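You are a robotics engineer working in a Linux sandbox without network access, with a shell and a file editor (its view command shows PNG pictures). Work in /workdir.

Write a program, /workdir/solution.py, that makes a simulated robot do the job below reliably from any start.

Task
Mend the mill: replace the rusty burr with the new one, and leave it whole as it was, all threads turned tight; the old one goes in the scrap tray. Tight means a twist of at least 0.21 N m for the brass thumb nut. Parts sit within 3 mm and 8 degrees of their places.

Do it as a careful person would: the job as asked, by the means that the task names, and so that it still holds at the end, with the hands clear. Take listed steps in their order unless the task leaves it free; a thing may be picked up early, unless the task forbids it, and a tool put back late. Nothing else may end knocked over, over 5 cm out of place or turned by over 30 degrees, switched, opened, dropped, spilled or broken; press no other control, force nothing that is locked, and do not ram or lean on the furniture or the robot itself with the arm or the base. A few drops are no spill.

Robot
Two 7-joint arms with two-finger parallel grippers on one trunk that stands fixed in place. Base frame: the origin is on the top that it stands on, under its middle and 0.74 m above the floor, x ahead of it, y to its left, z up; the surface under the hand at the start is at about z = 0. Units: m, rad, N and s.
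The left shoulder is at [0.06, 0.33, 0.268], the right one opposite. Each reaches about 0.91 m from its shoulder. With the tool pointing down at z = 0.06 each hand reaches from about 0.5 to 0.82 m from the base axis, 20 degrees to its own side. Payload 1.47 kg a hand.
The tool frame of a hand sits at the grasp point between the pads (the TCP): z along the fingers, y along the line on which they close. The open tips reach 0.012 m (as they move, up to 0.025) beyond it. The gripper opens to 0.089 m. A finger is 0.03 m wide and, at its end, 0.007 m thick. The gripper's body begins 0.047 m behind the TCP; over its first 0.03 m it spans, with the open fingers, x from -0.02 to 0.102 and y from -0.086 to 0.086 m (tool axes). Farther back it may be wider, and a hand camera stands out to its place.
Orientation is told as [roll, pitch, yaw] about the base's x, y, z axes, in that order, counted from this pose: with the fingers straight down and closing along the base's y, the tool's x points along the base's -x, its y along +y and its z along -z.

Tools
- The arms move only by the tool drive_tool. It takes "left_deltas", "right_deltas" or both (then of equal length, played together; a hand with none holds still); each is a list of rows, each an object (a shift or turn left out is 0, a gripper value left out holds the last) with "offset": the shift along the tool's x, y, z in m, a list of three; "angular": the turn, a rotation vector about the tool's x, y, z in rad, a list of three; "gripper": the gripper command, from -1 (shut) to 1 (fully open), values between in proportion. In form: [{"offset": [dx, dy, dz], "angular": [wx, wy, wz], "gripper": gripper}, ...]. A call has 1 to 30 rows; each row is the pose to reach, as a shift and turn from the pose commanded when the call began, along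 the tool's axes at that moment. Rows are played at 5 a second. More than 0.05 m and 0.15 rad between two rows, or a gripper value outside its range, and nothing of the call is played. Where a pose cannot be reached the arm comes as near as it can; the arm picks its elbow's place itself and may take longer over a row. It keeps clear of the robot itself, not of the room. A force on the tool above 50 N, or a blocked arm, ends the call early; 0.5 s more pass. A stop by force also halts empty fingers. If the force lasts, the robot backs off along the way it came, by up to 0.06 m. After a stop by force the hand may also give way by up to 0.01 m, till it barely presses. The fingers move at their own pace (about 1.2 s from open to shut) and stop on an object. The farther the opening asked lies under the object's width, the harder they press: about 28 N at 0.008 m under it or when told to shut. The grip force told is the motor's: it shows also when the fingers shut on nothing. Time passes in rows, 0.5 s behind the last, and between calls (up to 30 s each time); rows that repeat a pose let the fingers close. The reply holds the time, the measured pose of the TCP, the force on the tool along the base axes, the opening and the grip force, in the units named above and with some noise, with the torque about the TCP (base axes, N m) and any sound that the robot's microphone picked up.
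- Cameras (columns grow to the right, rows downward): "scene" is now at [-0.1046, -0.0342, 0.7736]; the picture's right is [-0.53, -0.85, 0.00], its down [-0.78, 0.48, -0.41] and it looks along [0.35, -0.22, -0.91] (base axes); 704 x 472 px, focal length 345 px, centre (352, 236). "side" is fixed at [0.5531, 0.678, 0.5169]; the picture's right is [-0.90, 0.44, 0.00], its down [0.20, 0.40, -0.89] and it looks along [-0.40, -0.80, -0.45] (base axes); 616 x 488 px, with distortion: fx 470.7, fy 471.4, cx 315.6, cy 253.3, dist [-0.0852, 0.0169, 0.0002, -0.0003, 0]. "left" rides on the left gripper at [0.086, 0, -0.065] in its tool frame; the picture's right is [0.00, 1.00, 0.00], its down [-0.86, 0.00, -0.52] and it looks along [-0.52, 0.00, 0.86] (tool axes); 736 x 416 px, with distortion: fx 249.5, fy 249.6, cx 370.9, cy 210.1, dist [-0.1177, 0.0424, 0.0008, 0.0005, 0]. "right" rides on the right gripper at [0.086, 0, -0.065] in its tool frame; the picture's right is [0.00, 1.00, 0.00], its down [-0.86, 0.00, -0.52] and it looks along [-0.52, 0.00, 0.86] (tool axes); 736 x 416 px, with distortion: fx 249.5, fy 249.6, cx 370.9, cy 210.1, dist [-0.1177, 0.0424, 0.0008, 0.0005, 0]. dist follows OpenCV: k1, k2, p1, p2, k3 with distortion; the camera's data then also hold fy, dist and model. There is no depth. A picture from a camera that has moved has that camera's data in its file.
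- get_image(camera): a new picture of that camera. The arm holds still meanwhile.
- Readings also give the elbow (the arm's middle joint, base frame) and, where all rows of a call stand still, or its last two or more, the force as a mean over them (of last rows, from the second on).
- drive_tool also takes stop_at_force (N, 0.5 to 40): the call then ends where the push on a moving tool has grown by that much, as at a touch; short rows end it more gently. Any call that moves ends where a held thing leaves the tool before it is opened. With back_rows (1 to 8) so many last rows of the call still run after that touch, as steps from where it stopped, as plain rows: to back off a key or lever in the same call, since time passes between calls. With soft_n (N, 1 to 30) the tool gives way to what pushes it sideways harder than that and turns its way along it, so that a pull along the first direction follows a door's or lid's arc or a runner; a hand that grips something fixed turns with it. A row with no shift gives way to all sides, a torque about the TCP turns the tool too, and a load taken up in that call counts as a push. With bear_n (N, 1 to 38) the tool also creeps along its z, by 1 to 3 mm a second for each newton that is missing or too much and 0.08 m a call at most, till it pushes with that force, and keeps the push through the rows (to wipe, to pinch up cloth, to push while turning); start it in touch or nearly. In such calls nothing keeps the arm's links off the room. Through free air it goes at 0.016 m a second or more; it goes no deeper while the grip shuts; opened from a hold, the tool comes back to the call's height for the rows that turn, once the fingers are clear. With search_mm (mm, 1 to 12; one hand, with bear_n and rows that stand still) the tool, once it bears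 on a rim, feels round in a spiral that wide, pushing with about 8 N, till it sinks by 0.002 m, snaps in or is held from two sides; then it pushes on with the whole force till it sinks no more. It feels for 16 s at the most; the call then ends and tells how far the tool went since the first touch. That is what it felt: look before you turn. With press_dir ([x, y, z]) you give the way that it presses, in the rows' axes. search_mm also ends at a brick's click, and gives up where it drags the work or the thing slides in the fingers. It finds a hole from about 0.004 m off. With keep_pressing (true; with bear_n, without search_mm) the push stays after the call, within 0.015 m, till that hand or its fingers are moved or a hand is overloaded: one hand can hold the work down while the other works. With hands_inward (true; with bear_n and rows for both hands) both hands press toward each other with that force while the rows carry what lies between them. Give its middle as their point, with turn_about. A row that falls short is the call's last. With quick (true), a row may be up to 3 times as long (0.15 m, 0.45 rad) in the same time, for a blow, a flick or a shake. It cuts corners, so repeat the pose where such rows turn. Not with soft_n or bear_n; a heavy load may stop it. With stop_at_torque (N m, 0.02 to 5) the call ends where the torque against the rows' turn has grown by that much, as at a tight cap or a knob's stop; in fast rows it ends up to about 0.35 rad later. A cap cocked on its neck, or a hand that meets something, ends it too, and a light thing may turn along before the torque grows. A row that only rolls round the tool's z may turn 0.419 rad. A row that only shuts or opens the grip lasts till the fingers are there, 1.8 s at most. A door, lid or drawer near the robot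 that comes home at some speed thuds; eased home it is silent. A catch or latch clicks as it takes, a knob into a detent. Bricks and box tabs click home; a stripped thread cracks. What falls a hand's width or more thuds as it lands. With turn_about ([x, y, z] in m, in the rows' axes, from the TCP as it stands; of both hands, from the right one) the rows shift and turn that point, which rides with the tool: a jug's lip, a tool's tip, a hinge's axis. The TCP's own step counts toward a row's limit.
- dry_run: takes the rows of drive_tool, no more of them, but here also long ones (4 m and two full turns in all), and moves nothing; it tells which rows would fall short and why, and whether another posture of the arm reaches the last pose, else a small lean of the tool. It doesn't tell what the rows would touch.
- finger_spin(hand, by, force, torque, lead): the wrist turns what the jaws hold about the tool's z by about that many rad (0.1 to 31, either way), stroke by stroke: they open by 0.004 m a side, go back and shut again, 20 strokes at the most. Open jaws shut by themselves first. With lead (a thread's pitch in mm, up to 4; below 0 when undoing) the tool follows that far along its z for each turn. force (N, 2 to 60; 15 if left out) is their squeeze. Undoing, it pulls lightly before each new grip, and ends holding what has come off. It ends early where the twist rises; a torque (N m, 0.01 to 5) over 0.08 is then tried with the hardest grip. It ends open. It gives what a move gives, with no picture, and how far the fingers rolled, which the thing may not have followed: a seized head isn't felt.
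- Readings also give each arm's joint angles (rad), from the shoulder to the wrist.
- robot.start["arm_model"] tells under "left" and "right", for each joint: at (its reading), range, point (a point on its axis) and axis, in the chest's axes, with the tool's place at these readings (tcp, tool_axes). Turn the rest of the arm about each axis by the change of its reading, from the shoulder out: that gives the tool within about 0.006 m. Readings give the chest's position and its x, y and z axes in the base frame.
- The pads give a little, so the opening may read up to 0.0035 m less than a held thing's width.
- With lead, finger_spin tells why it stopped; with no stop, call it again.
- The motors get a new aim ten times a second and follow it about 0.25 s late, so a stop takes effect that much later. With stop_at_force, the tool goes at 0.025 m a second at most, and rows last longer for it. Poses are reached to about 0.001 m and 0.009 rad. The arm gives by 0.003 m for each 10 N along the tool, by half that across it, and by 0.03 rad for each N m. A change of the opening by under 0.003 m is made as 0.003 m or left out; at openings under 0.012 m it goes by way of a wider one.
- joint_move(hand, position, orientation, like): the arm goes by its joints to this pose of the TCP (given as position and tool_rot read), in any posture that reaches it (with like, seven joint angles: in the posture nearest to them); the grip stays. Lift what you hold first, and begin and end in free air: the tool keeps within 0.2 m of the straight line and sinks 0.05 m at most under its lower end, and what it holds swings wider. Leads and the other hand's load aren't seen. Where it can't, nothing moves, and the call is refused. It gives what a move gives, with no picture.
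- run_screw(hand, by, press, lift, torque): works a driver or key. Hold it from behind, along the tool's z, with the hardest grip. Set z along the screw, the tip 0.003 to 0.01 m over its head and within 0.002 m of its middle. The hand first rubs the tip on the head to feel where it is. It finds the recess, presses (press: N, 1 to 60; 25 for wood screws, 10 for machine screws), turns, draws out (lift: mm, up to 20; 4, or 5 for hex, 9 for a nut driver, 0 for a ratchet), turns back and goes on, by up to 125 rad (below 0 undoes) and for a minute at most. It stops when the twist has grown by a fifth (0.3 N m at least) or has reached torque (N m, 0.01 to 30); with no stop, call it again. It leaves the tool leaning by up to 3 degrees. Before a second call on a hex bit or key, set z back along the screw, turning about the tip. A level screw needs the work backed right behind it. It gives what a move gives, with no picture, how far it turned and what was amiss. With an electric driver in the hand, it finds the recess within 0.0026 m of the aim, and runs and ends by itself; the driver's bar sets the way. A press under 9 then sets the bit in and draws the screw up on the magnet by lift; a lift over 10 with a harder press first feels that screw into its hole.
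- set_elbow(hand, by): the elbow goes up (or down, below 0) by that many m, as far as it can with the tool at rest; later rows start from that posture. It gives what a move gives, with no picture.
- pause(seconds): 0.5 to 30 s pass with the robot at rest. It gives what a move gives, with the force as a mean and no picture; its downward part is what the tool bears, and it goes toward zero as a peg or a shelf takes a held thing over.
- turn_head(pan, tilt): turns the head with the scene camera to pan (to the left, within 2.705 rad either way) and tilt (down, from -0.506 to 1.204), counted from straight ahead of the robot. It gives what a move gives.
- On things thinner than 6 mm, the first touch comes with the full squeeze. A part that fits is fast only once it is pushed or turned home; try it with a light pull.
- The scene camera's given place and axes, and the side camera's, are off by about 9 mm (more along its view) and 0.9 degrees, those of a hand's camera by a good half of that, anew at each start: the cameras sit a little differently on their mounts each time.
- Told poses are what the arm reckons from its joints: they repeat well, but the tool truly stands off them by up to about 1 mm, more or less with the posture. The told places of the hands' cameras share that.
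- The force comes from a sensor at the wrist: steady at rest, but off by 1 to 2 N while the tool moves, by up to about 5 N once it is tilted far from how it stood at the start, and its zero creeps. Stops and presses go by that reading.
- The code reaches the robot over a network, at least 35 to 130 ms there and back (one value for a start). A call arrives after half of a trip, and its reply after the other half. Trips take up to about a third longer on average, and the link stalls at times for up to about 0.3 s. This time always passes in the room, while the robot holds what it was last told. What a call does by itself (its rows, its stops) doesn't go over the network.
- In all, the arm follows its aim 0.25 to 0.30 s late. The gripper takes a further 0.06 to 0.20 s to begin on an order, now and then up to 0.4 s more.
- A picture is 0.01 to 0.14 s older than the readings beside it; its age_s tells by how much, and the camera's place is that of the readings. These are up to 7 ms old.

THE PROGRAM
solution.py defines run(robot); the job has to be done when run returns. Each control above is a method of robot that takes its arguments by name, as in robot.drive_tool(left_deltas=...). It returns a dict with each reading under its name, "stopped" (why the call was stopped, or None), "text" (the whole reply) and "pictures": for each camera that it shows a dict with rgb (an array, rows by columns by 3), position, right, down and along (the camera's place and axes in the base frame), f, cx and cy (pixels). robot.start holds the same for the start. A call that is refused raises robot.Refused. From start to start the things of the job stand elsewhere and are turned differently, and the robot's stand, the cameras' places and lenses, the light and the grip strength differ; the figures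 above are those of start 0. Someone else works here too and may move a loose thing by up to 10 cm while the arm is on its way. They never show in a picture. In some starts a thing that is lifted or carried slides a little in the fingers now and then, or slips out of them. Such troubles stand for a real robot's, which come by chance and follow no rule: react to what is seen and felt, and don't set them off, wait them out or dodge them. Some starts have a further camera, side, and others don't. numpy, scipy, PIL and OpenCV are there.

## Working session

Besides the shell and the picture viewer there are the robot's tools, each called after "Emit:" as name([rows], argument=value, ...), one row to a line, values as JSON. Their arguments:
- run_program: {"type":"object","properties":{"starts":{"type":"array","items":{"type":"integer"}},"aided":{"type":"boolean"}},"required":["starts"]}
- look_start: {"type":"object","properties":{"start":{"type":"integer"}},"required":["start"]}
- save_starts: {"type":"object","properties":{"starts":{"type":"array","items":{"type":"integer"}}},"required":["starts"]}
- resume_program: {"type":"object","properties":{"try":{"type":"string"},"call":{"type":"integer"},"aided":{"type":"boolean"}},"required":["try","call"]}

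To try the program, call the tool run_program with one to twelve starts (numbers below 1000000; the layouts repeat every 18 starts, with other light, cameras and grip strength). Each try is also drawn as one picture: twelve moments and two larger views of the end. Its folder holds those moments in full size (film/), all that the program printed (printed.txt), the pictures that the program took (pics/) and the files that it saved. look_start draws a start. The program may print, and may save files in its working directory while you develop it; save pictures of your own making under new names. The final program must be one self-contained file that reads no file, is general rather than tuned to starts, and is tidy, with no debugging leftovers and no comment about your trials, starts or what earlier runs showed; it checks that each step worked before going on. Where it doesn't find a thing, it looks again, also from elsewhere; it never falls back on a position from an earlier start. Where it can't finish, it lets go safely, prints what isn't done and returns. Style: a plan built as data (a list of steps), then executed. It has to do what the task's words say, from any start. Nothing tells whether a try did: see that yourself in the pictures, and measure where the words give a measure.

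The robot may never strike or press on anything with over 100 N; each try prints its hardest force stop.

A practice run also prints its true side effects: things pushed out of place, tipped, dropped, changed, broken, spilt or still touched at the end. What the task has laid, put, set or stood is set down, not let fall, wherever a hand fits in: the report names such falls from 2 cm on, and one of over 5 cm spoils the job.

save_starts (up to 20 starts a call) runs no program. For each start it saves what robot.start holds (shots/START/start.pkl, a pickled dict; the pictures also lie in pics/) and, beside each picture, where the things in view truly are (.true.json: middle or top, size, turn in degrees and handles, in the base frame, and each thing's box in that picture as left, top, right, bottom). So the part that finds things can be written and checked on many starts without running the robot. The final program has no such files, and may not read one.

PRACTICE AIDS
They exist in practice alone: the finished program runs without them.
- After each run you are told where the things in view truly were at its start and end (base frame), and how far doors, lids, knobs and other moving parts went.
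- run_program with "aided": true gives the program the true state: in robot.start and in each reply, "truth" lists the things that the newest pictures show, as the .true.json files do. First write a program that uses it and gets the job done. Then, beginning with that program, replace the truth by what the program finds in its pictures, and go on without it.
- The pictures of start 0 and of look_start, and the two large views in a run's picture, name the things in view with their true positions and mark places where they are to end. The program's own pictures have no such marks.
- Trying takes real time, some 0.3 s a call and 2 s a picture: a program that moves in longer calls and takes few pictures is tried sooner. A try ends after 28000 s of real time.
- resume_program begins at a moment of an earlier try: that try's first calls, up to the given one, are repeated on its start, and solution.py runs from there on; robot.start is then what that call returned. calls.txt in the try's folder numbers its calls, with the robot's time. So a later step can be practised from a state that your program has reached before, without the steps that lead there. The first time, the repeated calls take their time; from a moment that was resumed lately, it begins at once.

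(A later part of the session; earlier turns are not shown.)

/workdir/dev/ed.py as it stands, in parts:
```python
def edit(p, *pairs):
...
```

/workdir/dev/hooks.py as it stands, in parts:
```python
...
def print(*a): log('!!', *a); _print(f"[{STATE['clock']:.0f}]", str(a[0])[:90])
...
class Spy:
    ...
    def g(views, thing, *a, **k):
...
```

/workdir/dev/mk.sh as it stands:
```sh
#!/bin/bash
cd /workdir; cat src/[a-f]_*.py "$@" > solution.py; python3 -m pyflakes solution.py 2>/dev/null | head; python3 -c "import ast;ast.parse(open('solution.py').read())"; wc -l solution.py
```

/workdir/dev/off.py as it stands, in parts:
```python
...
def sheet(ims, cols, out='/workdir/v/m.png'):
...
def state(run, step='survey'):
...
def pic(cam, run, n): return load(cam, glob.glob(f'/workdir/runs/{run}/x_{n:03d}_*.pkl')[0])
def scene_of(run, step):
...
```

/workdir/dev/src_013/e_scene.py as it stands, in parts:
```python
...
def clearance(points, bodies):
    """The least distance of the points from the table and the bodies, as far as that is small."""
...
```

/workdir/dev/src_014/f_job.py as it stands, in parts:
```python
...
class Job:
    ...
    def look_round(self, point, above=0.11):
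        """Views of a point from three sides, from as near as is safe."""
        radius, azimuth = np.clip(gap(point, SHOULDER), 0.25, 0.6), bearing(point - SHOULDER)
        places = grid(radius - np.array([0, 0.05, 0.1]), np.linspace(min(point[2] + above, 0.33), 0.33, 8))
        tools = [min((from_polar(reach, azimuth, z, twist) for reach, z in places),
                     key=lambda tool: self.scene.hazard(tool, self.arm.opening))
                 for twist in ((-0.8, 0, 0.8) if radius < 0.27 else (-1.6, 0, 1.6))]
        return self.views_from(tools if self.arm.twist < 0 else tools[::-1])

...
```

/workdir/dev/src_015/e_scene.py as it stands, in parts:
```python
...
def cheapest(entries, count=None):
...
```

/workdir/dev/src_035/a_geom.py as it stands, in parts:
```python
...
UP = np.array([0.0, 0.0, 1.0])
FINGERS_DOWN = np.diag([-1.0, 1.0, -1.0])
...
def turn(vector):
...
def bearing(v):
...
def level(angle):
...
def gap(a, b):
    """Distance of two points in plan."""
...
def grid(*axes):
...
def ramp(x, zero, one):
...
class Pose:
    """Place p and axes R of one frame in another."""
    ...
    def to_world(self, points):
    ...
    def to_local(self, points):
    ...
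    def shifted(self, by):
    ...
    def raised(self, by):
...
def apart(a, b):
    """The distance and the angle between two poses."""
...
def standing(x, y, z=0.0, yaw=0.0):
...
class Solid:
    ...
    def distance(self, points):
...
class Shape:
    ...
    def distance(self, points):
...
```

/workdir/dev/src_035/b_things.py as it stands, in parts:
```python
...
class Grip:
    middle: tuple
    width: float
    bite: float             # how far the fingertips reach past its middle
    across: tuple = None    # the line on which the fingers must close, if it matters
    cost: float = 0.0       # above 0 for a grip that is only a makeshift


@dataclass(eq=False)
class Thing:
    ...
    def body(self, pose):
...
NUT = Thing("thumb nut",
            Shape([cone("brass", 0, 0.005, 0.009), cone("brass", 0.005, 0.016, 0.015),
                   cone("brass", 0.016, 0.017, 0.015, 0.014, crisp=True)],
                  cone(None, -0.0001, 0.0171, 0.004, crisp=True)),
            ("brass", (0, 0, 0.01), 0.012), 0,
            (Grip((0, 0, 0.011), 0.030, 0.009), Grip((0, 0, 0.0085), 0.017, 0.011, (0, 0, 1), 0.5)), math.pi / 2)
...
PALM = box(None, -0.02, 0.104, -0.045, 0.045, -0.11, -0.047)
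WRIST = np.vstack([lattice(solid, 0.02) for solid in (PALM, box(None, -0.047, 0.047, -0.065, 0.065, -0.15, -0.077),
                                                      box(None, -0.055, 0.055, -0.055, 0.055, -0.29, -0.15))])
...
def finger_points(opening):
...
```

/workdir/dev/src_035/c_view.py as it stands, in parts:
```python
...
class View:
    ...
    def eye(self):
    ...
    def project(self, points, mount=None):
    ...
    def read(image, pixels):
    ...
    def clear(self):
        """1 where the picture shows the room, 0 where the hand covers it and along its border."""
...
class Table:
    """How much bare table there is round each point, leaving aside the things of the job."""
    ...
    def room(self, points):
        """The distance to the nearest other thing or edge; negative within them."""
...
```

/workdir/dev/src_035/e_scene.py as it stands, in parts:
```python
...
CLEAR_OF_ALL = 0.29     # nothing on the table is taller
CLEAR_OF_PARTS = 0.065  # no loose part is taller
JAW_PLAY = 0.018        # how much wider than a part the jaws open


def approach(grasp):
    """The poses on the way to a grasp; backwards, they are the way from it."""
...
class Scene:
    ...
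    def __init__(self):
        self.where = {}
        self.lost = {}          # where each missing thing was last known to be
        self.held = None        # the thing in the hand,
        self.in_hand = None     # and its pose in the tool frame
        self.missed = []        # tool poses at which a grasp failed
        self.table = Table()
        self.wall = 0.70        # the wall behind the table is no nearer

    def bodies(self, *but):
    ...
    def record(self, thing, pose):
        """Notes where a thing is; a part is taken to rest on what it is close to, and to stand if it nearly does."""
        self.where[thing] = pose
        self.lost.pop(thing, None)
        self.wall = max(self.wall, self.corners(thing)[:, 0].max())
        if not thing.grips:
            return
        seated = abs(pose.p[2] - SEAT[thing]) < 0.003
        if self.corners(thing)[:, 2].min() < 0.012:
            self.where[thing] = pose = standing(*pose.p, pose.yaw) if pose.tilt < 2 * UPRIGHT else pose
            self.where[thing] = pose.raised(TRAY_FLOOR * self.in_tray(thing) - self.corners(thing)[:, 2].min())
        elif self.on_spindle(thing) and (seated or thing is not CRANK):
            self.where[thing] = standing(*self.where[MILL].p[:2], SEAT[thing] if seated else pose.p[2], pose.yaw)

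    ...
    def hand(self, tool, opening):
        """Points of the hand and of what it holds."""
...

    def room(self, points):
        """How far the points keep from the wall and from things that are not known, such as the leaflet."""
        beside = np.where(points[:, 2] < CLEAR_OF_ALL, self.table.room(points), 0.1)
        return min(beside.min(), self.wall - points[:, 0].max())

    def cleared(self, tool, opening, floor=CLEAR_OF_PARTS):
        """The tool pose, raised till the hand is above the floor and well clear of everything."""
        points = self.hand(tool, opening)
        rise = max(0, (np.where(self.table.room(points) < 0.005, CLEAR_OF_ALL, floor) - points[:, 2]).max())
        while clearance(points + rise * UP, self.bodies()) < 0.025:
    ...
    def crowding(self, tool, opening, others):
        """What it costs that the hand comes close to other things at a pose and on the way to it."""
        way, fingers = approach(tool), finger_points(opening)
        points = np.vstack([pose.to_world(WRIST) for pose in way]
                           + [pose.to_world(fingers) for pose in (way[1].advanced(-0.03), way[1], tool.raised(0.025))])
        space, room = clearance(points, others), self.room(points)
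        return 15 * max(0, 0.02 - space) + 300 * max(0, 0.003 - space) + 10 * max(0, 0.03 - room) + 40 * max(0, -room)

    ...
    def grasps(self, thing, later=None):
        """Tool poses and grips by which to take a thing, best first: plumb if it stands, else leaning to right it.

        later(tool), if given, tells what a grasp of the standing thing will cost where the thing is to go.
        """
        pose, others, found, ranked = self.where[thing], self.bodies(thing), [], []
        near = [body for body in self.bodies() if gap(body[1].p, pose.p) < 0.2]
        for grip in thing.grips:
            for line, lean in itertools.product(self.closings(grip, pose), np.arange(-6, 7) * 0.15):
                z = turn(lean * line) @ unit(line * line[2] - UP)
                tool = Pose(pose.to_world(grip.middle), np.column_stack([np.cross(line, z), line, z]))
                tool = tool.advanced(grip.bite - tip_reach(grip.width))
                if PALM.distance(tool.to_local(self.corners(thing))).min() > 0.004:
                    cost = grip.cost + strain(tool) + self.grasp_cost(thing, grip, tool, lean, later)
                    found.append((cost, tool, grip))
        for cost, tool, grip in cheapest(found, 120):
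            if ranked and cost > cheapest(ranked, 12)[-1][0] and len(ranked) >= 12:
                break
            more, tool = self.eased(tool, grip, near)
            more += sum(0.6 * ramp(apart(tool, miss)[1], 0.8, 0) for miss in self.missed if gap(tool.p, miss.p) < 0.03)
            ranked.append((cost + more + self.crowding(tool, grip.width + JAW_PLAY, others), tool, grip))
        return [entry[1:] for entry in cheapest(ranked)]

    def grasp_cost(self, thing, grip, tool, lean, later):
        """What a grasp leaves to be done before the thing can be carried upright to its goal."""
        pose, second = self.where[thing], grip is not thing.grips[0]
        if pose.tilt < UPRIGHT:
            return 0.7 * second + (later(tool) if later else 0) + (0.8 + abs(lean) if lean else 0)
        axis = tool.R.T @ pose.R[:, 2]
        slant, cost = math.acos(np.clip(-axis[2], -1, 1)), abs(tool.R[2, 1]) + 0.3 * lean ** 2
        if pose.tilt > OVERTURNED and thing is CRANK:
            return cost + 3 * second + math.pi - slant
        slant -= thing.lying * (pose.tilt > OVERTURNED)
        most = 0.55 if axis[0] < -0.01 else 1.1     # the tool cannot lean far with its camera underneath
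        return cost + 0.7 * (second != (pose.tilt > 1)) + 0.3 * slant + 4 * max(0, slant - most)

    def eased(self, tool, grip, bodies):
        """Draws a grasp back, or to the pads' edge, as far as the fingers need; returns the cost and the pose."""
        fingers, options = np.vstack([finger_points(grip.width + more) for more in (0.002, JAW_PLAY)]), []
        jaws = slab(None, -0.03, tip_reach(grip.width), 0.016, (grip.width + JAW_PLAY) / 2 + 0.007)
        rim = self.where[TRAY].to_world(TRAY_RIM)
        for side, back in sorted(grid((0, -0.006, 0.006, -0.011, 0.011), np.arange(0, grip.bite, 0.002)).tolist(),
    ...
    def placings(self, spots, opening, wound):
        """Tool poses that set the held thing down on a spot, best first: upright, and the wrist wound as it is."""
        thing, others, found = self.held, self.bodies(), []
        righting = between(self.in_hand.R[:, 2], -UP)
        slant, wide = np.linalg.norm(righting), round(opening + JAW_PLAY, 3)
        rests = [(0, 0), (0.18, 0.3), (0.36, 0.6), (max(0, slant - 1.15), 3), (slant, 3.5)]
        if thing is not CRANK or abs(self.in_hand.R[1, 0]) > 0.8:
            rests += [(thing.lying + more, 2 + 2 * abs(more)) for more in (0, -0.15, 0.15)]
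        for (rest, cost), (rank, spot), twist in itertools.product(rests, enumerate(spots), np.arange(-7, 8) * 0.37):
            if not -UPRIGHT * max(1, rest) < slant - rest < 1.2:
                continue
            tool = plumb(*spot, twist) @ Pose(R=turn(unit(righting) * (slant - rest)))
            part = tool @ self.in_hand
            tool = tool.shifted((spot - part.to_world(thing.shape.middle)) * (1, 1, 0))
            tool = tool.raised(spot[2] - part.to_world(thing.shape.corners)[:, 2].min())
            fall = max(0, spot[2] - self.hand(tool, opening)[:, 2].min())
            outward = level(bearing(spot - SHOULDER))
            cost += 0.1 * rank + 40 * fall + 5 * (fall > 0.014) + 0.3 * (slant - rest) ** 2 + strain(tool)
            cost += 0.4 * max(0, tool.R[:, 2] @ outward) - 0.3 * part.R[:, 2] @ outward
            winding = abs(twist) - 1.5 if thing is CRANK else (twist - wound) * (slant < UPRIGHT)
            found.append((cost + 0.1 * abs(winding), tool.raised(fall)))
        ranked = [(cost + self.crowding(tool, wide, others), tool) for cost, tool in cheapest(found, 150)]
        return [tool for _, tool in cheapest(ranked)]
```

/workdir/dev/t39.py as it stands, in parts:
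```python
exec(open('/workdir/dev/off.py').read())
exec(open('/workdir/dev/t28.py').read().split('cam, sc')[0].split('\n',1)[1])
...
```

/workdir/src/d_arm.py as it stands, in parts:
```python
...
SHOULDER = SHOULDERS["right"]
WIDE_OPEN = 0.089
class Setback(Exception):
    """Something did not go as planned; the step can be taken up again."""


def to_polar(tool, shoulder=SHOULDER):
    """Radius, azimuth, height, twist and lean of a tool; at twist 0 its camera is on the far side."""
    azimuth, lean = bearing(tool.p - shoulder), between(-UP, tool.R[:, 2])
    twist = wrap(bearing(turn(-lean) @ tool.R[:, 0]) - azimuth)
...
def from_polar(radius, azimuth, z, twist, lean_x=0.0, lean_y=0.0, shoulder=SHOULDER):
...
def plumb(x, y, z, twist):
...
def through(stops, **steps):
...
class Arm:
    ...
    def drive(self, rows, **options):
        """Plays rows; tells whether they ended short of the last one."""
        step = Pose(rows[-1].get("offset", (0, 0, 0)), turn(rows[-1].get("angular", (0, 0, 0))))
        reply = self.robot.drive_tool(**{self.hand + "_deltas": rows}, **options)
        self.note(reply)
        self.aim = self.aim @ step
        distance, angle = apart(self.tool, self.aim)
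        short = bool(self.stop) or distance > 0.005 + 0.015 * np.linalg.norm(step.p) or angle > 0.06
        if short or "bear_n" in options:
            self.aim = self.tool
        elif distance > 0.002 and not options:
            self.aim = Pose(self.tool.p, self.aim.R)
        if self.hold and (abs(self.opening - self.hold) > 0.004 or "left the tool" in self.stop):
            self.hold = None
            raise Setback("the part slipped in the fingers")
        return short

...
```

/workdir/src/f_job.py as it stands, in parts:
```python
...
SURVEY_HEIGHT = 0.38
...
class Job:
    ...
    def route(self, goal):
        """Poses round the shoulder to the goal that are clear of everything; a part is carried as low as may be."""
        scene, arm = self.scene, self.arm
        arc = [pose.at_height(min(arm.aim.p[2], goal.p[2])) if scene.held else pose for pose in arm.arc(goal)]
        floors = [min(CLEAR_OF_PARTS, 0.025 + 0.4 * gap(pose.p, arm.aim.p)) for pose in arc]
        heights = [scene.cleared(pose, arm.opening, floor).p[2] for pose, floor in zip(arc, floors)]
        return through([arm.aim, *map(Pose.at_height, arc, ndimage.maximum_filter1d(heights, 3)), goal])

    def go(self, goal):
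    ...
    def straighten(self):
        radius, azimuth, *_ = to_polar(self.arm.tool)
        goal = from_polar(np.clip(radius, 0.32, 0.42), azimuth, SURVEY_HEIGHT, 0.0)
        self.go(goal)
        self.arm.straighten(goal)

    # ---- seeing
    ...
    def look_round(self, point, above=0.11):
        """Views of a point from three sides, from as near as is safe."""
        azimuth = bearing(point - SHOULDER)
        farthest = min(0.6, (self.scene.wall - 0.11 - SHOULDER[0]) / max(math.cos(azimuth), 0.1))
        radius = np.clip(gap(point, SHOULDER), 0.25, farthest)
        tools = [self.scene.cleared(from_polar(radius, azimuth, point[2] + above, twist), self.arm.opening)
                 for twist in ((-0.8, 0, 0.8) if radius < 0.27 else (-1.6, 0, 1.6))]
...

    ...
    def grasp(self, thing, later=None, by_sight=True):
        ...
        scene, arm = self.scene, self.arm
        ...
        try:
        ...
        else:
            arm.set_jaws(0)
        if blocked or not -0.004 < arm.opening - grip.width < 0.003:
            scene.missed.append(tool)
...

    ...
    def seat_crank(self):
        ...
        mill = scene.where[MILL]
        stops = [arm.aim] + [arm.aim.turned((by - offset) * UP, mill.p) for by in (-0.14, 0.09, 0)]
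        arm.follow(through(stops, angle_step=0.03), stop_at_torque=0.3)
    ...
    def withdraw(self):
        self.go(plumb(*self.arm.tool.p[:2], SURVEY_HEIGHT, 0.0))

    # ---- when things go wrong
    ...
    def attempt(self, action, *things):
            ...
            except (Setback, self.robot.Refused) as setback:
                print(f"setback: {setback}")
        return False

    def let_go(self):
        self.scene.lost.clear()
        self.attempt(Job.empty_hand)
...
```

```bash
cd /workdir; cp dev/final_042.py solution.py; cat dev/off.py | cut -c1-200; cat dev/e15.py | cut -c1-220; grep -n "passed its limit" runs/043_start321/log.txt | tail -3 | cut -c1-150; grep -l "passed its limit" runs/0[23]*/log.txt
```

```text
import glob, pickle, os, time, sys
for f in sorted(glob.glob('/workdir/src/[a-f]_*.py')): exec(compile(open(f).read(), f, 'exec'))
np.set_printoptions(precision=1, suppress=True, linewidth=200)
TN = {NUT: 'brass thumb nut', CRANK: 'mill crank', OLD_BURR: 'rusty burr', NEW_BURR: 'new burr', MILL: 'coffee mill', TRAY: 'scrap tray'}
def rpyR(r): return Rotation.from_euler('xyz', r).as_matrix() @ FINGERS_DOWN
def load(cam, f):
    d = pickle.load(open(f, 'rb')); s = d['last']
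    v = View(cam, d['pic'], Pose(s['right_position'], rpyR(s['right_tool_rot'])), s['right_width'])
    v.name = f.split('/')[-1][2:-4]; v.truth = {t['name']: t for t in d['truth'] or []}; v.last = s; return v
def files(run, *tags): return [f for t in tags for f in sorted(glob.glob(f'/workdir/runs/{run}/x_*{t}.pkl'))]
def true(v, th):
    t = v.truth.get(TN[th])
    if not t: return None
    R = turn(math.radians(t['yaw']) * UP); return Pose(np.array(t['centre']) - R @ MID[th], R)
MID = {NUT: (0, 0, 0.0085), CRANK: (0.038, 0, 0.021), OLD_BURR: (0, 0, 0.0285), NEW_BURR: (0, 0, 0.0285), MILL: (0, 0, 0.083), TRAY: (0, 0, 0.0125)}
def err(ps, v, th):
    t = v.truth[TN[th]]
    return np.r_[(ps.to_world(MID[th]) - t['centre']) * 1000, math.degrees(wrap(ps.yaw - math.radians(t['yaw']), th.period)) if th.period else 0, math.degrees(ps.tilt) - t['tilt']]
def draw(v, bodies, ctr=None, half=75, sc=2.5, mask=True, txt=''):
    c = v.project(bodies[0][1].to_world(bodies[0][0].middle) if ctr is None else ctr); x0 = int(np.clip(c[0] - half, 0, 736 - 2 * half)); y0 = int(np.clip(c[1] - half, 0, 416 - 2 * half))
    im = 255 * (v.rgb / 255) ** 0.7
    if mask: im[..., 2] += 50 * (1 - v.clear())
    im = cv2.resize(im[y0:y0 + 2 * half, x0:x0 + 2 * half].clip(0, 255).astype(np.uint8), None, fx=sc, fy=sc, interpolation=cv2.INTER_CUBIC)
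    for i, b in enumerate(bodies):
        for u in (v.outline(*b, bodies[:i] + bodies[i + 1:])[1] - (x0, y0) + 0.5) * sc - 0.5: cv2.circle(im, tuple(np.round(u * 8).astype(int).clip(-9999, 99999)), 7, (0, 255, 0), -1, cv2.LINE_AA, 3)
    cv2.putText(im, v.name + ' ' + txt, (4, 14), 0, 0.45, (255, 255, 0)); return im[:, :, ::-1]
def sheet(ims, cols, out='/workdir/v/m.png'):
    ims = list(ims)
    while len(ims) % cols: ims.append(ims[0] * 0)
    cv2.imwrite(out, np.vstack([np.hstack(ims[i:i + cols]) for i in range(0, len(ims), cols)]))
STARTS = [0, 1, 2, 3, 5, 8, 9, 10, 12, 13, 15, 16]
def whole(m): return [(MILL.shape, m), (CRANK.shape, m.raised(0.14)), (NUT.shape, m.raised(0.154))]
def cams():
    out = {}
    for s, (p, R, t, mp, my) in pickle.load(open('/workdir/dev/cams.pkl', 'rb')).items():
        c = Camera(); c.mount = Pose(p, R); c.table = t; out[s] = c, standing(*mp, my)
    return out
BY = {t.name: t for t in TN}
def state(run, step='survey'):
    d = pickle.load(open(f'/workdir/runs/{run}/state_{step}.pkl', 'rb')); c = Camera(); c.mount = Pose(*d['mount']); c.table = d['table']
    return c, {BY[k]: Pose(*v) for k, v in d['where'].items()}, d
def pic(cam, run, n): return load(cam, glob.glob(f'/workdir/runs/{run}/x_{n:03d}_*.pkl')[0])
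def scene_of(run, step):
    cam, where, d = state(run, step); sc = Scene(); sc.where = where; sc.table.rooms = d['rooms']; sc.wall = 0.72; return cam, sc

# resume experiment: rebuilds the job from a saved state and goes on with the plan
import os
RESUME = {243: ('031_start243', 'scrap', 5, NEW_BURR, (0.221, -0.538, 0))}
def run(robot):
    robot = Spy(robot); folder, step, first, lost, near = RESUME[int(os.getcwd().split('start')[-1])]
    d = pickle.load(open(f'/workdir/runs/{folder}/state_{step}.pkl', 'rb')); job = Job(robot); BY = {t.name: t for t in TN}
    job.camera.mount = Pose(*d['mount']); job.camera.table = d['table']; sc = job.scene
    sc.where = {BY[k]: Pose(*v) for k, v in d['where'].items()}; sc.table.rooms = d['rooms']; sc.wall = 0.72
    sc.table.seen[:] = 3; sc.table.votes[:] = 3 * (d['rooms'].ravel() > 0)
    sc.where.pop(lost); sc.lost[lost] = np.array(near)
    try:
        for _, action, *things in PLAN[first:]:
            if not job.attempt(action, *things): _print('FAILED', action.__name__); break
    except Exception: log(traceback.format_exc()); _print('EXC', traceback.format_exc()[-300:])
285:[469]   #264 go/10 p(736.7,-89.8,313.9) tw-2.93 ln(0.44,-0.42) F(0.3,-0.2,-1.1) Tz0.02 w35.3 q3=-0.8 S 8: the force on the tool passed its limit a
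290:[475]   #269 go/11 p(737.3,-91.1,285.0) tw-2.93 ln(0.44,-0.44) F(-0.1,0.2,5.1) Tz-0.05 w35.0 q3=-0.8 S 10: the force on the tool passed its limit 
296:[486]   #272 go/28 p(669.7,-278.4,192.8) tw-1.00 ln(-0.05,0.25) F(0.3,-0.3,-0.5) Tz-0.06 w52.8 q3=-0.5 S 26: the force on the tool passed its limi
```

```bash
cd /workdir; export OMP_NUM_THREADS=1; sed -n '292,306p' runs/043_start321/log.txt | cut -c1-215; cat > dev/t51.py <<'EOF'
exec(open('/workdir/dev/off.py').read())
for p, tw, ln, w in [((734.8,-63.5,90.9),0.05,(0.44,-0.84),35),((720.1,-87.6,121.2),0.11,(0.46,-0.67),35),((734.3,-86.6,323.9),-2.94,(0.44,-0.40),53),((669.7,-278.4,192.8),-1.0,(-0.05,0.25),53)]:
    p = np.array(p) / 1000; t = from_polar(gap(p, SHOULDER), bearing(p - SHOULDER), p[2], tw, *ln)
    loc = np.vstack([finger_points(w / 1000), WRIST]); pts = t.to_world(loc); k = pts[:, 0].argmax()
    print('max x', pts[k] * 1000, 'tool pt', loc[k] * 1000)
ims = []
xs, ys = np.arange(0.95, 0.45, -0.002), np.arange(0.5, -0.9, -0.002)
P = grid(xs, ys, [0])
for run in ['043_start321', '043_start322', '034_start255', '034_start257', '034_start259', '034_start261', '034_start263', '034_start265']:
    cam, where, d = state(run); acc = np.zeros((len(P), 3)); n = np.full(len(P), 1e-6)
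    for k in (1, 2, 3):
        v = pic(cam, run, k); u = v.project(P); m = v.read(v.clear(), u) * (v.eye.to_local(P)[:, 2] > 0.02) / np.linalg.norm(P - v.eye.p, axis=1) ** 8
        acc += m[:, None] * v.read(v.rgb, u); n += m
    im = (acc / n[:, None]).reshape(len(xs), len(ys), 3).astype(np.uint8)[:, :, ::-1].copy()
    T = Table(); T.rooms = d['rooms']; room = T.room(P).reshape(len(xs), len(ys)); im[abs(room) < 0.0015] = (0, 255, 0)
    for x in (0.7, 0.8): im[int((0.95 - x) / 0.002), ::6] = (255, 0, 0)
    cv2.putText(im, run, (4, 240), 0, 0.5, (0, 0, 255)); ims.append(im)
sheet(ims, 2)
EOF
python3 dev/t51.py
```

```text
[475] == empty_hand
[477]   #270 set_jaws/1 p(734.9,-89.7,281.0) tw-2.93 ln(0.44,-0.41) F(-3.4,1.2,0.8) Tz-0.12 w52.4 q3=-0.8 
[480]   #271 touch/10 p(735.0,-91.1,321.0) tw-2.94 ln(0.44,-0.40) F(-7.0,-0.9,-0.7) Tz-0.13 w52.4 q3=-0.7 S 10: the force on the tool changed by as much as was asked;
[480] == withdraw
[486]   #272 go/28 p(669.7,-278.4,192.8) tw-1.00 ln(-0.05,0.25) F(0.3,-0.3,-0.5) Tz-0.06 w52.8 q3=-0.5 S 26: the force on the tool passed its limit at 215 N (the r
[486] !! setback: the right hand did not get where it should
[489]   #273 set_jaws/1 p(657.7,-277.8,197.7) tw-1.02 ln(-0.05,0.30) F(0.2,0.0,-0.3) Tz-0.02 w70.7 q3=-0.5 
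[490]   #274 set_jaws/1 p(657.8,-277.8,197.6) tw-1.02 ln(-0.05,0.30) F(0.2,0.1,-0.4) Tz-0.02 w70.7 q3=-0.5 
[491]   #275 touch/10 p(655.4,-278.1,199.0) tw-1.01 ln(-0.05,0.31) F(0.2,-0.2,0.0) Tz-0.03 w70.7 q3=-0.5 S 3: the arm was blocked (hand on something outside); the co
[491]   #276 go/13 p(653.8,-278.1,199.7) tw-1.02 ln(-0.05,0.31) F(0.4,-0.3,-0.1) Tz-0.04 w70.7 q3=-0.5 S 2: the arm was blocked (hand on something outside); the co
[491] !! setback: the right hand did not get where it should
[493]   #277 set_jaws/1 p(653.7,-278.2,199.8) tw-1.02 ln(-0.05,0.31) F(0.3,-0.2,-0.1) Tz-0.03 w88.9 q3=-0.5 
[494]   #278 touch/10 p(652.3,-278.2,200.5) tw-1.01 ln(-0.05,0.32) F(0.2,-0.2,-0.4) Tz-0.04 w88.9 q3=-0.5 S 2: the arm was blocked (hand on something outside); the co
[494]   #279 go/13 p(650.5,-278.4,201.3) tw-1.01 ln(-0.05,0.33) F(0.4,-0.1,0.0) Tz-0.03 w88.9 q3=-0.5 S 2: the arm was blocked (hand on something outside); the co
[494] !! setback: the right hand did not get where it should
max x [ 802.6 -114.2  179.7] tool pt [104.  45. -47.]
max x [ 800.8 -127.3  204.7] tool pt [104.  45. -47.]
max x [ 791.9 -157.4  387.4] tool pt [-47. -65. -77.]
max x [ 814.9 -268.8  455.5] tool pt [  55.  -55. -290.]
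```

View /workdir/v/m.png

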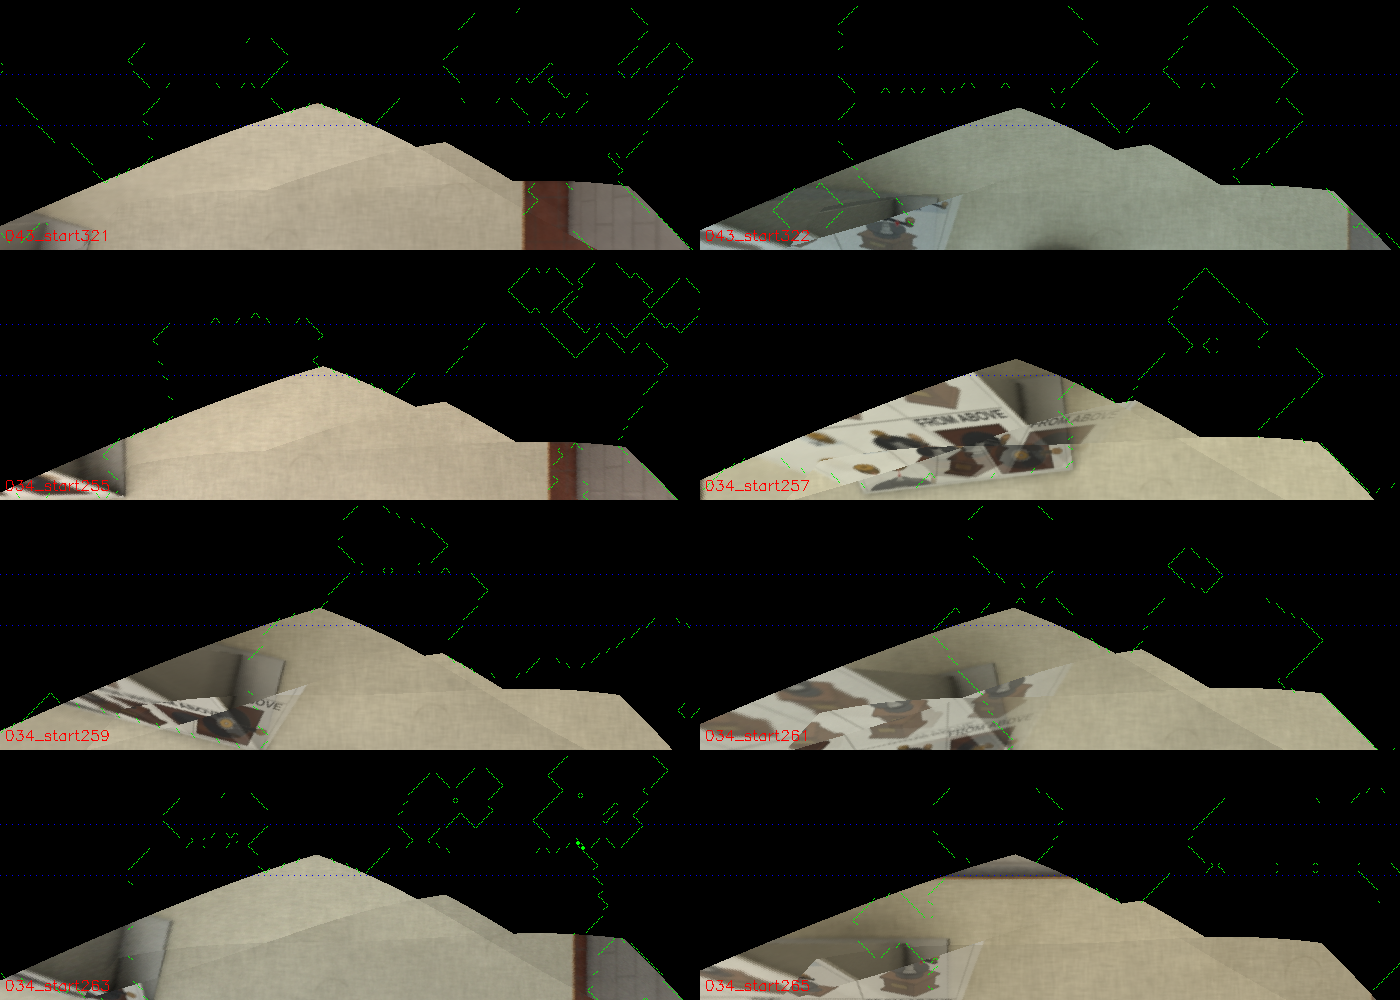

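```bash
cd /workdir; grep -c "was blocked" runs/0[234]*/log.txt | grep -v ":0"; cp -r src dev/src_042; cat > /tmp/e4.py <<'EOF'
import sys
sys.path.insert(0,'dev')
from ed import edit
edit('b_things.py',
 ('''    cost: float = 0.0       # above 0 for a grip that is only a makeshift
''', '''    cost: float = 0.0       # above 0 for a grip that is only a makeshift
    slack: float = 0.004    # how much narrower it may turn out to be
'''))
edit('d_arm.py',
 ('''    """Something did not go as planned; the step can be taken up again."""
''', '''    """Something did not go as planned; the step can be taken up again."""


class Collision(Exception):
    """An arm has run into something; the step must not be tried again."""
'''),
 ('''        if self.hold and (abs(''', '''        if "passed its limit" in self.stop or "was blocked" in self.stop:
            raise Collision(f"the {self.hand} arm has run into something")
        if self.hold and (abs('''))
edit('e_scene.py',
 ('''JAW_PLAY = 0.018        # how much wider than a part the jaws open
''', '''JAW_PLAY = 0.018        # how much wider than a part the jaws open
WALL = 0.69             # the wall behind the table is no nearer; farther ahead the hand goes only slowly, by feel
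'''),
 ('''        self.wall = 0.70        # the wall behind the table is no nearer
''', ''),
 ('''        self.wall = max(self.wall, self.corners(thing)[:, 0].max())
''', ''),
 ('''    def room(self, points):
        """How far the points keep from the wall and from things that are not known, such as the leaflet."""
        beside = np.where(points[:, 2] < CLEAR_OF_ALL, self.table.room(points), 0.1)
        return min(beside.min(), self.wall - points[:, 0].max())

    def cleared(self, tool, opening, floor=CLEAR_OF_PARTS):
        """The tool pose, raised till the hand is above the floor and well clear of everything."""
        points = self.hand(tool, opening)
''', '''    def overreach(self, tools, opening):
        """How far the hand gets past where the wall may be, at the worst of these tool poses."""
        return max(0, *(self.hand(tool, opening)[:, 0].max() - WALL for tool in tools))

    def drawn_back(self, tool, opening):
        return tool.shifted(-self.overreach([tool], opening) * level(0))

    def cleared(self, tool, opening, floor=CLEAR_OF_PARTS):
        """The tool pose, short of the wall and raised till the hand is above the floor and well clear of everything."""
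        tool = self.drawn_back(tool, opening)
        points = self.hand(tool, opening)
'''),
 ('''        """What it costs that the hand comes close to other things at a pose and on the way to it."""
''', '''        """What it costs that the hand comes close to things, known or not, at a pose and on the way to it."""
'''),
 ('''        space, room = clearance(points, others), self.room(points)
''', '''        space = clearance(points, others)
        room = np.where((points[:, 2] < CLEAR_OF_ALL) & (points[:, 0] < WALL), self.table.room(points), 0.1).min()
'''),
 ('''                if PALM.distance(tool.to_local(self.corners(thing))).min() > 0.004:
''', '''                fits = PALM.distance(tool.to_local(self.corners(thing))).min() > 0.004
                if fits and not (far and self.overreach(approach(tool), grip.width + JAW_PLAY)):
'''),
 ('''        near = [body for body in self.bodies() if gap(body[1].p, pose.p) < 0.2]
''', '''        near, far = [body for body in self.bodies() if gap(body[1].p, pose.p) < 0.2], pose.p[0] > WALL - 0.4
'''),
 ('''            more, tool = self.eased(tool, grip, near)
            more += sum(0.6 * ramp(apart(tool, miss)[1], 0.8, 0) for miss in self.missed if gap(tool.p, miss.p) < 0.03)
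            ranked.append((cost + more + self.crowding(tool, grip.width + JAW_PLAY, others), tool, grip))
        return [entry[1:] for entry in cheapest(ranked)]
''', '''            more, tool = self.eased(tool, grip, near)
            ranked.append((cost + more + self.hazard(tool, grip, others), tool, grip))
        if pose.p[0] > WALL - 0.1:
            ranked += [(grip.cost + self.hazard(tool, grip, others), tool, grip) for tool, grip in self.scoops(thing)]
        return [entry[1:] for entry in cheapest(ranked)]

    def scoops(self, thing):
        """Grasps of a thing that may lie against the wall: leaning far, and with no part of the hand beyond it."""
        corners = self.corners(thing)
        middle = (corners.min(0) + corners.max(0)) / 2
        for way, lean in itertools.product((0, -0.2, 0.2), (1.0, 1.15)):
            tool = Pose(middle, turn(way * UP) @ turn((0, -lean, 0)) @ turn(math.pi * UP) @ FINGERS_DOWN)
            width = round(min(np.ptp(corners @ tool.R[:, 1]), WIDE_OPEN - JAW_PLAY), 3)
            points = self.hand(tool, width + JAW_PLAY)
            tool = tool.shifted((corners[:, 0].max() + 0.003 - points[:, 0].max()) * level(way))
            grip = Grip(self.where[thing].to_local(middle), width, 0, cost=1 + lean + abs(way), slack=width - 0.008)
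            yield tool.raised(0.002 - points[:, 2].min()), grip

    def hazard(self, tool, grip, others):
        """What it costs that a grasp is cramped, or like one that has failed."""
        like = sum(ramp(apart(tool, miss)[1], 0.8, 0) for miss in self.missed if gap(tool.p, miss.p) < 0.03)
        return 0.6 * like + self.crowding(tool, grip.width + JAW_PLAY, others)
'''),
 ('''        ranked = [(cost + self.crowding(tool, wide, others), tool) for cost, tool in cheapest(found, 150)]
''', '''        ranked = [(cost + self.crowding(tool, wide, others), tool) for cost, tool in cheapest(found, 150)
                  if not self.overreach(approach(tool), wide)]
'''),
)
edit('f_job.py',
 ('''        """Poses round the shoulder to the goal that are clear of everything; a part is carried as low as may be."""
''', '''        """Poses round the shoulder to the goal, clear of everything and short of the wall; a part is carried low."""
'''),
 ('''        heights = [scene.cleared(pose, arm.opening, floor).p[2] for pose, floor in zip(arc, floors)]
        return through([arm.aim, *map(Pose.at_height, arc, ndimage.maximum_filter1d(heights, 3)), goal])
''', '''        arc = [scene.cleared(pose, arm.opening, floor) for pose, floor in zip(arc, floors)]
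        heights = ndimage.maximum_filter1d([pose.p[2] for pose in arc], 3)
        return through([arm.aim, *map(Pose.at_height, arc, heights), scene.drawn_back(goal, arm.opening)])
'''),
 ('''        radius, azimuth, *_ = to_polar(self.arm.tool)
        goal = from_polar(np.clip(radius, 0.32, 0.42), azimuth, SURVEY_HEIGHT, 0.0)
        self.go(goal)
        self.arm.straighten(goal)
''', '''        self.withdraw()
        self.arm.straighten(self.arm.aim)
'''),
 ('''        azimuth = bearing(point - SHOULDER)
        farthest = min(0.6, (self.scene.wall - 0.11 - SHOULDER[0]) / max(math.cos(azimuth), 0.1))
        radius = np.clip(gap(point, SHOULDER), 0.25, farthest)
''', '''        radius, azimuth = np.clip(gap(point, SHOULDER), 0.25, 0.6), bearing(point - SHOULDER)
'''),
 ('if blocked or not -0.004 < arm.opening - grip.width < 0.003:', 'if blocked or not -grip.slack < arm.opening - grip.width < 0.003:'),
 ('for by in (-0.14, 0.09, 0)]', 'for by in (-0.13, 0.10, 0.01)]'),
 ('''        self.go(plumb(*self.arm.tool.p[:2], SURVEY_HEIGHT, 0.0))
''', '''        radius, azimuth, *_ = to_polar(self.arm.tool)
        self.go(from_polar(np.clip(radius, 0.32, 0.42), azimuth, SURVEY_HEIGHT, 0.0))
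'''),
 ('''                print(f"setback: {setback}")
''', '''                print(f"setback: {setback}")
            except Collision as collision:
                print(f"stopping: {collision}")
                break
'''),
)
EOF
python3 /tmp/e4.py; awk 'length>120' src/*.py; grep -n "\.wall\|self\.room(" src/*.py; sed -i 's/; sc.wall = 0.72//' dev/off.py dev/e15.py
cat > dev/t52.py <<'EOF'
exec(open('/workdir/dev/off.py').read())
cam, sc = scene_of('043_start321', 'seat_crank'); base = sc.where[NUT]
lying = lambda x, y, a: Pose((x, y, 0.015), turn(1.57 * level(a)))
for name, pose in [('as run', base), ('up .75', standing(0.75, -0.3)), ('lying .80', lying(0.80, -0.2, 0.8)), ('lying .66', lying(0.66, -0.3, 0.3)), ('up .64', standing(0.64, -0.3)), ('lying .61', lying(0.61, -0.3, 1.0)), ('up .45', standing(0.45, -0.4))]:
    sc.record(NUT, pose); t0 = time.process_time(); g = sc.grasps(NUT)
    print(name, len(g), f'{time.process_time() - t0:.1f}s far side {sc.corners(NUT)[:, 0].max():.3f}', *[f"| tw{to_polar(t)[3]:.1f} lean{math.acos(-t.R[2, 2]):.2f} w{gr.width:.3f} c{gr.cost:.1f} x{max(sc.hand(p, gr.width + JAW_PLAY)[:, 0].max() for p in approach(t)):.3f} z{t.p[2]:.3f}" for t, gr in g[:2]])
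EOF
export OMP_NUM_THREADS=1; python3 dev/t52.py; grep -n "== start_nut" -B3 runs/043_start321/log.txt | cut -c1-120
```

```text
runs/043_start321/log.txt:16
as run 6 0.1s far side 0.769 | tw-0.4 lean1.00 w0.028 c2.0 x0.772 z0.028 | tw-0.6 lean1.00 w0.030 c2.2 x0.772 z0.028
up .75 6 0.1s far side 0.765 | tw-0.0 lean1.00 w0.030 c2.0 x0.768 z0.028 | tw-0.2 lean1.00 w0.030 c2.2 x0.768 z0.028
lying .80 6 0.0s far side 0.822 | tw-0.2 lean1.00 w0.029 c2.0 x0.825 z0.028 | tw-0.4 lean1.00 w0.031 c2.2 x0.825 z0.028
lying .66 10 0.1s far side 0.679 | tw-0.0 lean1.00 w0.023 c2.0 x0.682 z0.028 | tw-0.2 lean1.00 w0.026 c2.2 x0.682 z0.028
up .64 48 0.5s far side 0.655 | tw2.6 lean0.30 w0.030 c0.0 x0.687 z0.030 | tw-2.7 lean0.30 w0.030 c0.0 x0.687 z0.030
lying .61 22 0.2s far side 0.632 | tw-0.0 lean1.00 w0.031 c2.0 x0.635 z0.028 | tw-0.3 lean1.00 w0.032 c2.2 x0.635 z0.028
up .45 12 0.2s far side 0.465 | tw-0.1 lean0.00 w0.030 c0.0 x0.562 z0.027 | tw0.2 lean0.00 w0.030 c0.0 x0.554 z0.027
204-[332]   #179 pic 35 confirm
205-[332]     track mill (229,60,0) y-105 t0 err(0.1,0.3,-0.0,-0.4,0.0) credit 0.74 0.2s
206-[332]     track crank (229,60,140) y-106 t5 err(-0.6,0.0,-1.1,0.4,-0.2) credit 0.65 0.1s
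207:[332] == start_nut
```

```bash
cd /workdir; python3 - <<'EOF'
import sys
sys.path.insert(0,'dev')
from ed import edit
edit('e_scene.py',
 ('''        near, far = [body for body in self.bodies() if gap(body[1].p, pose.p) < 0.2], pose.p[0] > WALL - 0.4
''', '''        near = [body for body in self.bodies() if gap(body[1].p, pose.p) < 0.2]
'''),
 ('if fits and not (far and self.overreach(approach(tool), grip.width + JAW_PLAY)):', 'if fits and not self.overreach(approach(tool), grip.width + JAW_PLAY):'))
EOF
sed -i "s/^RESUME = .*/RESUME = {321: ('043_start321', 'seat_crank', 7, NUT, (0.75, -0.03, 0))}/" dev/e15.py; dev/mk.sh dev/hooks.py dev/e15.py
```

```text
1735 solution.py
```

Emit:
resume_program(try="043_start321", call=179, aided=true)

```text
start 321: the program ran to its end; ended at 332 s after 0 calls; force stops 0; side effects: none; picture: runs/044_start321/film.png
truly, at the start (base frame, m): coffee mill middle [0.229, 0.06, 0.083], turned -105.0 degrees; new burr middle [0.394, 0.186, 0.029], turned -110.0 degrees; mill crank middle [0.219, 0.023, 0.161], turned -105.0 degrees; brass thumb nut middle [0.229, 0.06, 0.162], turned -105.0 degrees; rusty burr middle [0.229, 0.06, 0.123], turned -105.0 degrees; scrap top [0.29, -0.19, 0.004], turned -90.0 degrees; scrap tray middle [0.29, -0.19, 0.013], turned -90.0 degrees
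truly, at the end (base frame, m): coffee mill middle [0.229, 0.06, 0.083], turned -105.0 degrees; new burr middle [0.229, 0.06, 0.123], turned -106.0 degrees; mill crank middle [0.219, 0.022, 0.159], turned -106.0 degrees; brass thumb nut middle [0.753, -0.037, 0.015], turned -121.0 degrees; rusty burr middle [0.291, -0.191, 0.033], turned -126.0 degrees; scrap top [0.29, -0.19, 0.004], turned -90.0 degrees; scrap tray middle [0.29, -0.19, 0.013], turned -90.0 degrees; leaflet middle [0.46, 0.543, 0.133], turned -107.0 degrees
EXC h>.Shape object at 0x7f207cf9b250>, mark=('brass', (0, 0, 0.01), 0.012), period=0, grips=(Grip(middle=(0, 0, 0.011), width=0.03, bite=0.009, across=None, cost=0.0, slack=0.004), Grip(middle=(0, 0, 0.0085), width=0.017, bite=0.011, across=(0, 0, 1), cost=0.5, slack=0.004)), lying=1.5707963267948966)
```

```bash
cd /workdir; sed -i "s/^    try:$/    try:\n        job.find(lost)/" dev/e15.py; dev/mk.sh dev/hooks.py dev/e15.py
```

```text
1736 solution.py
```

Emit:
resume_program(try="043_start321", call=179, aided=true)

```text
start 321: the program ran to its end; ended at 593 s after 167 calls; force stops 0; side effects: cm crank is still touched; picture: runs/045_start321/film.png
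truly, at the start (base frame, m): coffee mill middle [0.229, 0.06, 0.083], turned -105.0 degrees; new burr middle [0.394, 0.186, 0.029], turned -110.0 degrees; mill crank middle [0.219, 0.023, 0.161], turned -105.0 degrees; brass thumb nut middle [0.229, 0.06, 0.162], turned -105.0 degrees; rusty burr middle [0.229, 0.06, 0.123], turned -105.0 degrees; scrap top [0.29, -0.19, 0.004], turned -90.0 degrees; scrap tray middle [0.29, -0.19, 0.013], turned -90.0 degrees
truly, at the end (base frame, m): coffee mill middle [0.229, 0.06, 0.083], turned -105.0 degrees; new burr middle [0.229, 0.06, 0.123], turned -104.0 degrees; mill crank middle [0.22, 0.02, 0.158], turned -104.0 degrees; brass thumb nut middle [0.753, -0.037, 0.015], turned -121.0 degrees; rusty burr middle [0.291, -0.191, 0.033], turned -126.0 degrees; leaflet middle [0.46, 0.543, 0.133], turned -107.0 degrees; scrap tray middle [0.29, -0.19, 0.013], turned -90.0 degrees
[368] setback: the fingers did not get hold of the thumb nut
[405] setback: the fingers did not get hold of the thumb nut
[444] setback: the fingers did not get hold of the thumb nut
[481] setback: the fingers did not get hold of the thumb nut
[522] setback: the fingers did not get hold of the thumb nut
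[560] setback: the fingers did not get hold of the thumb nut
[592] stopping: the right arm has run into something
FAILED start_nut
```

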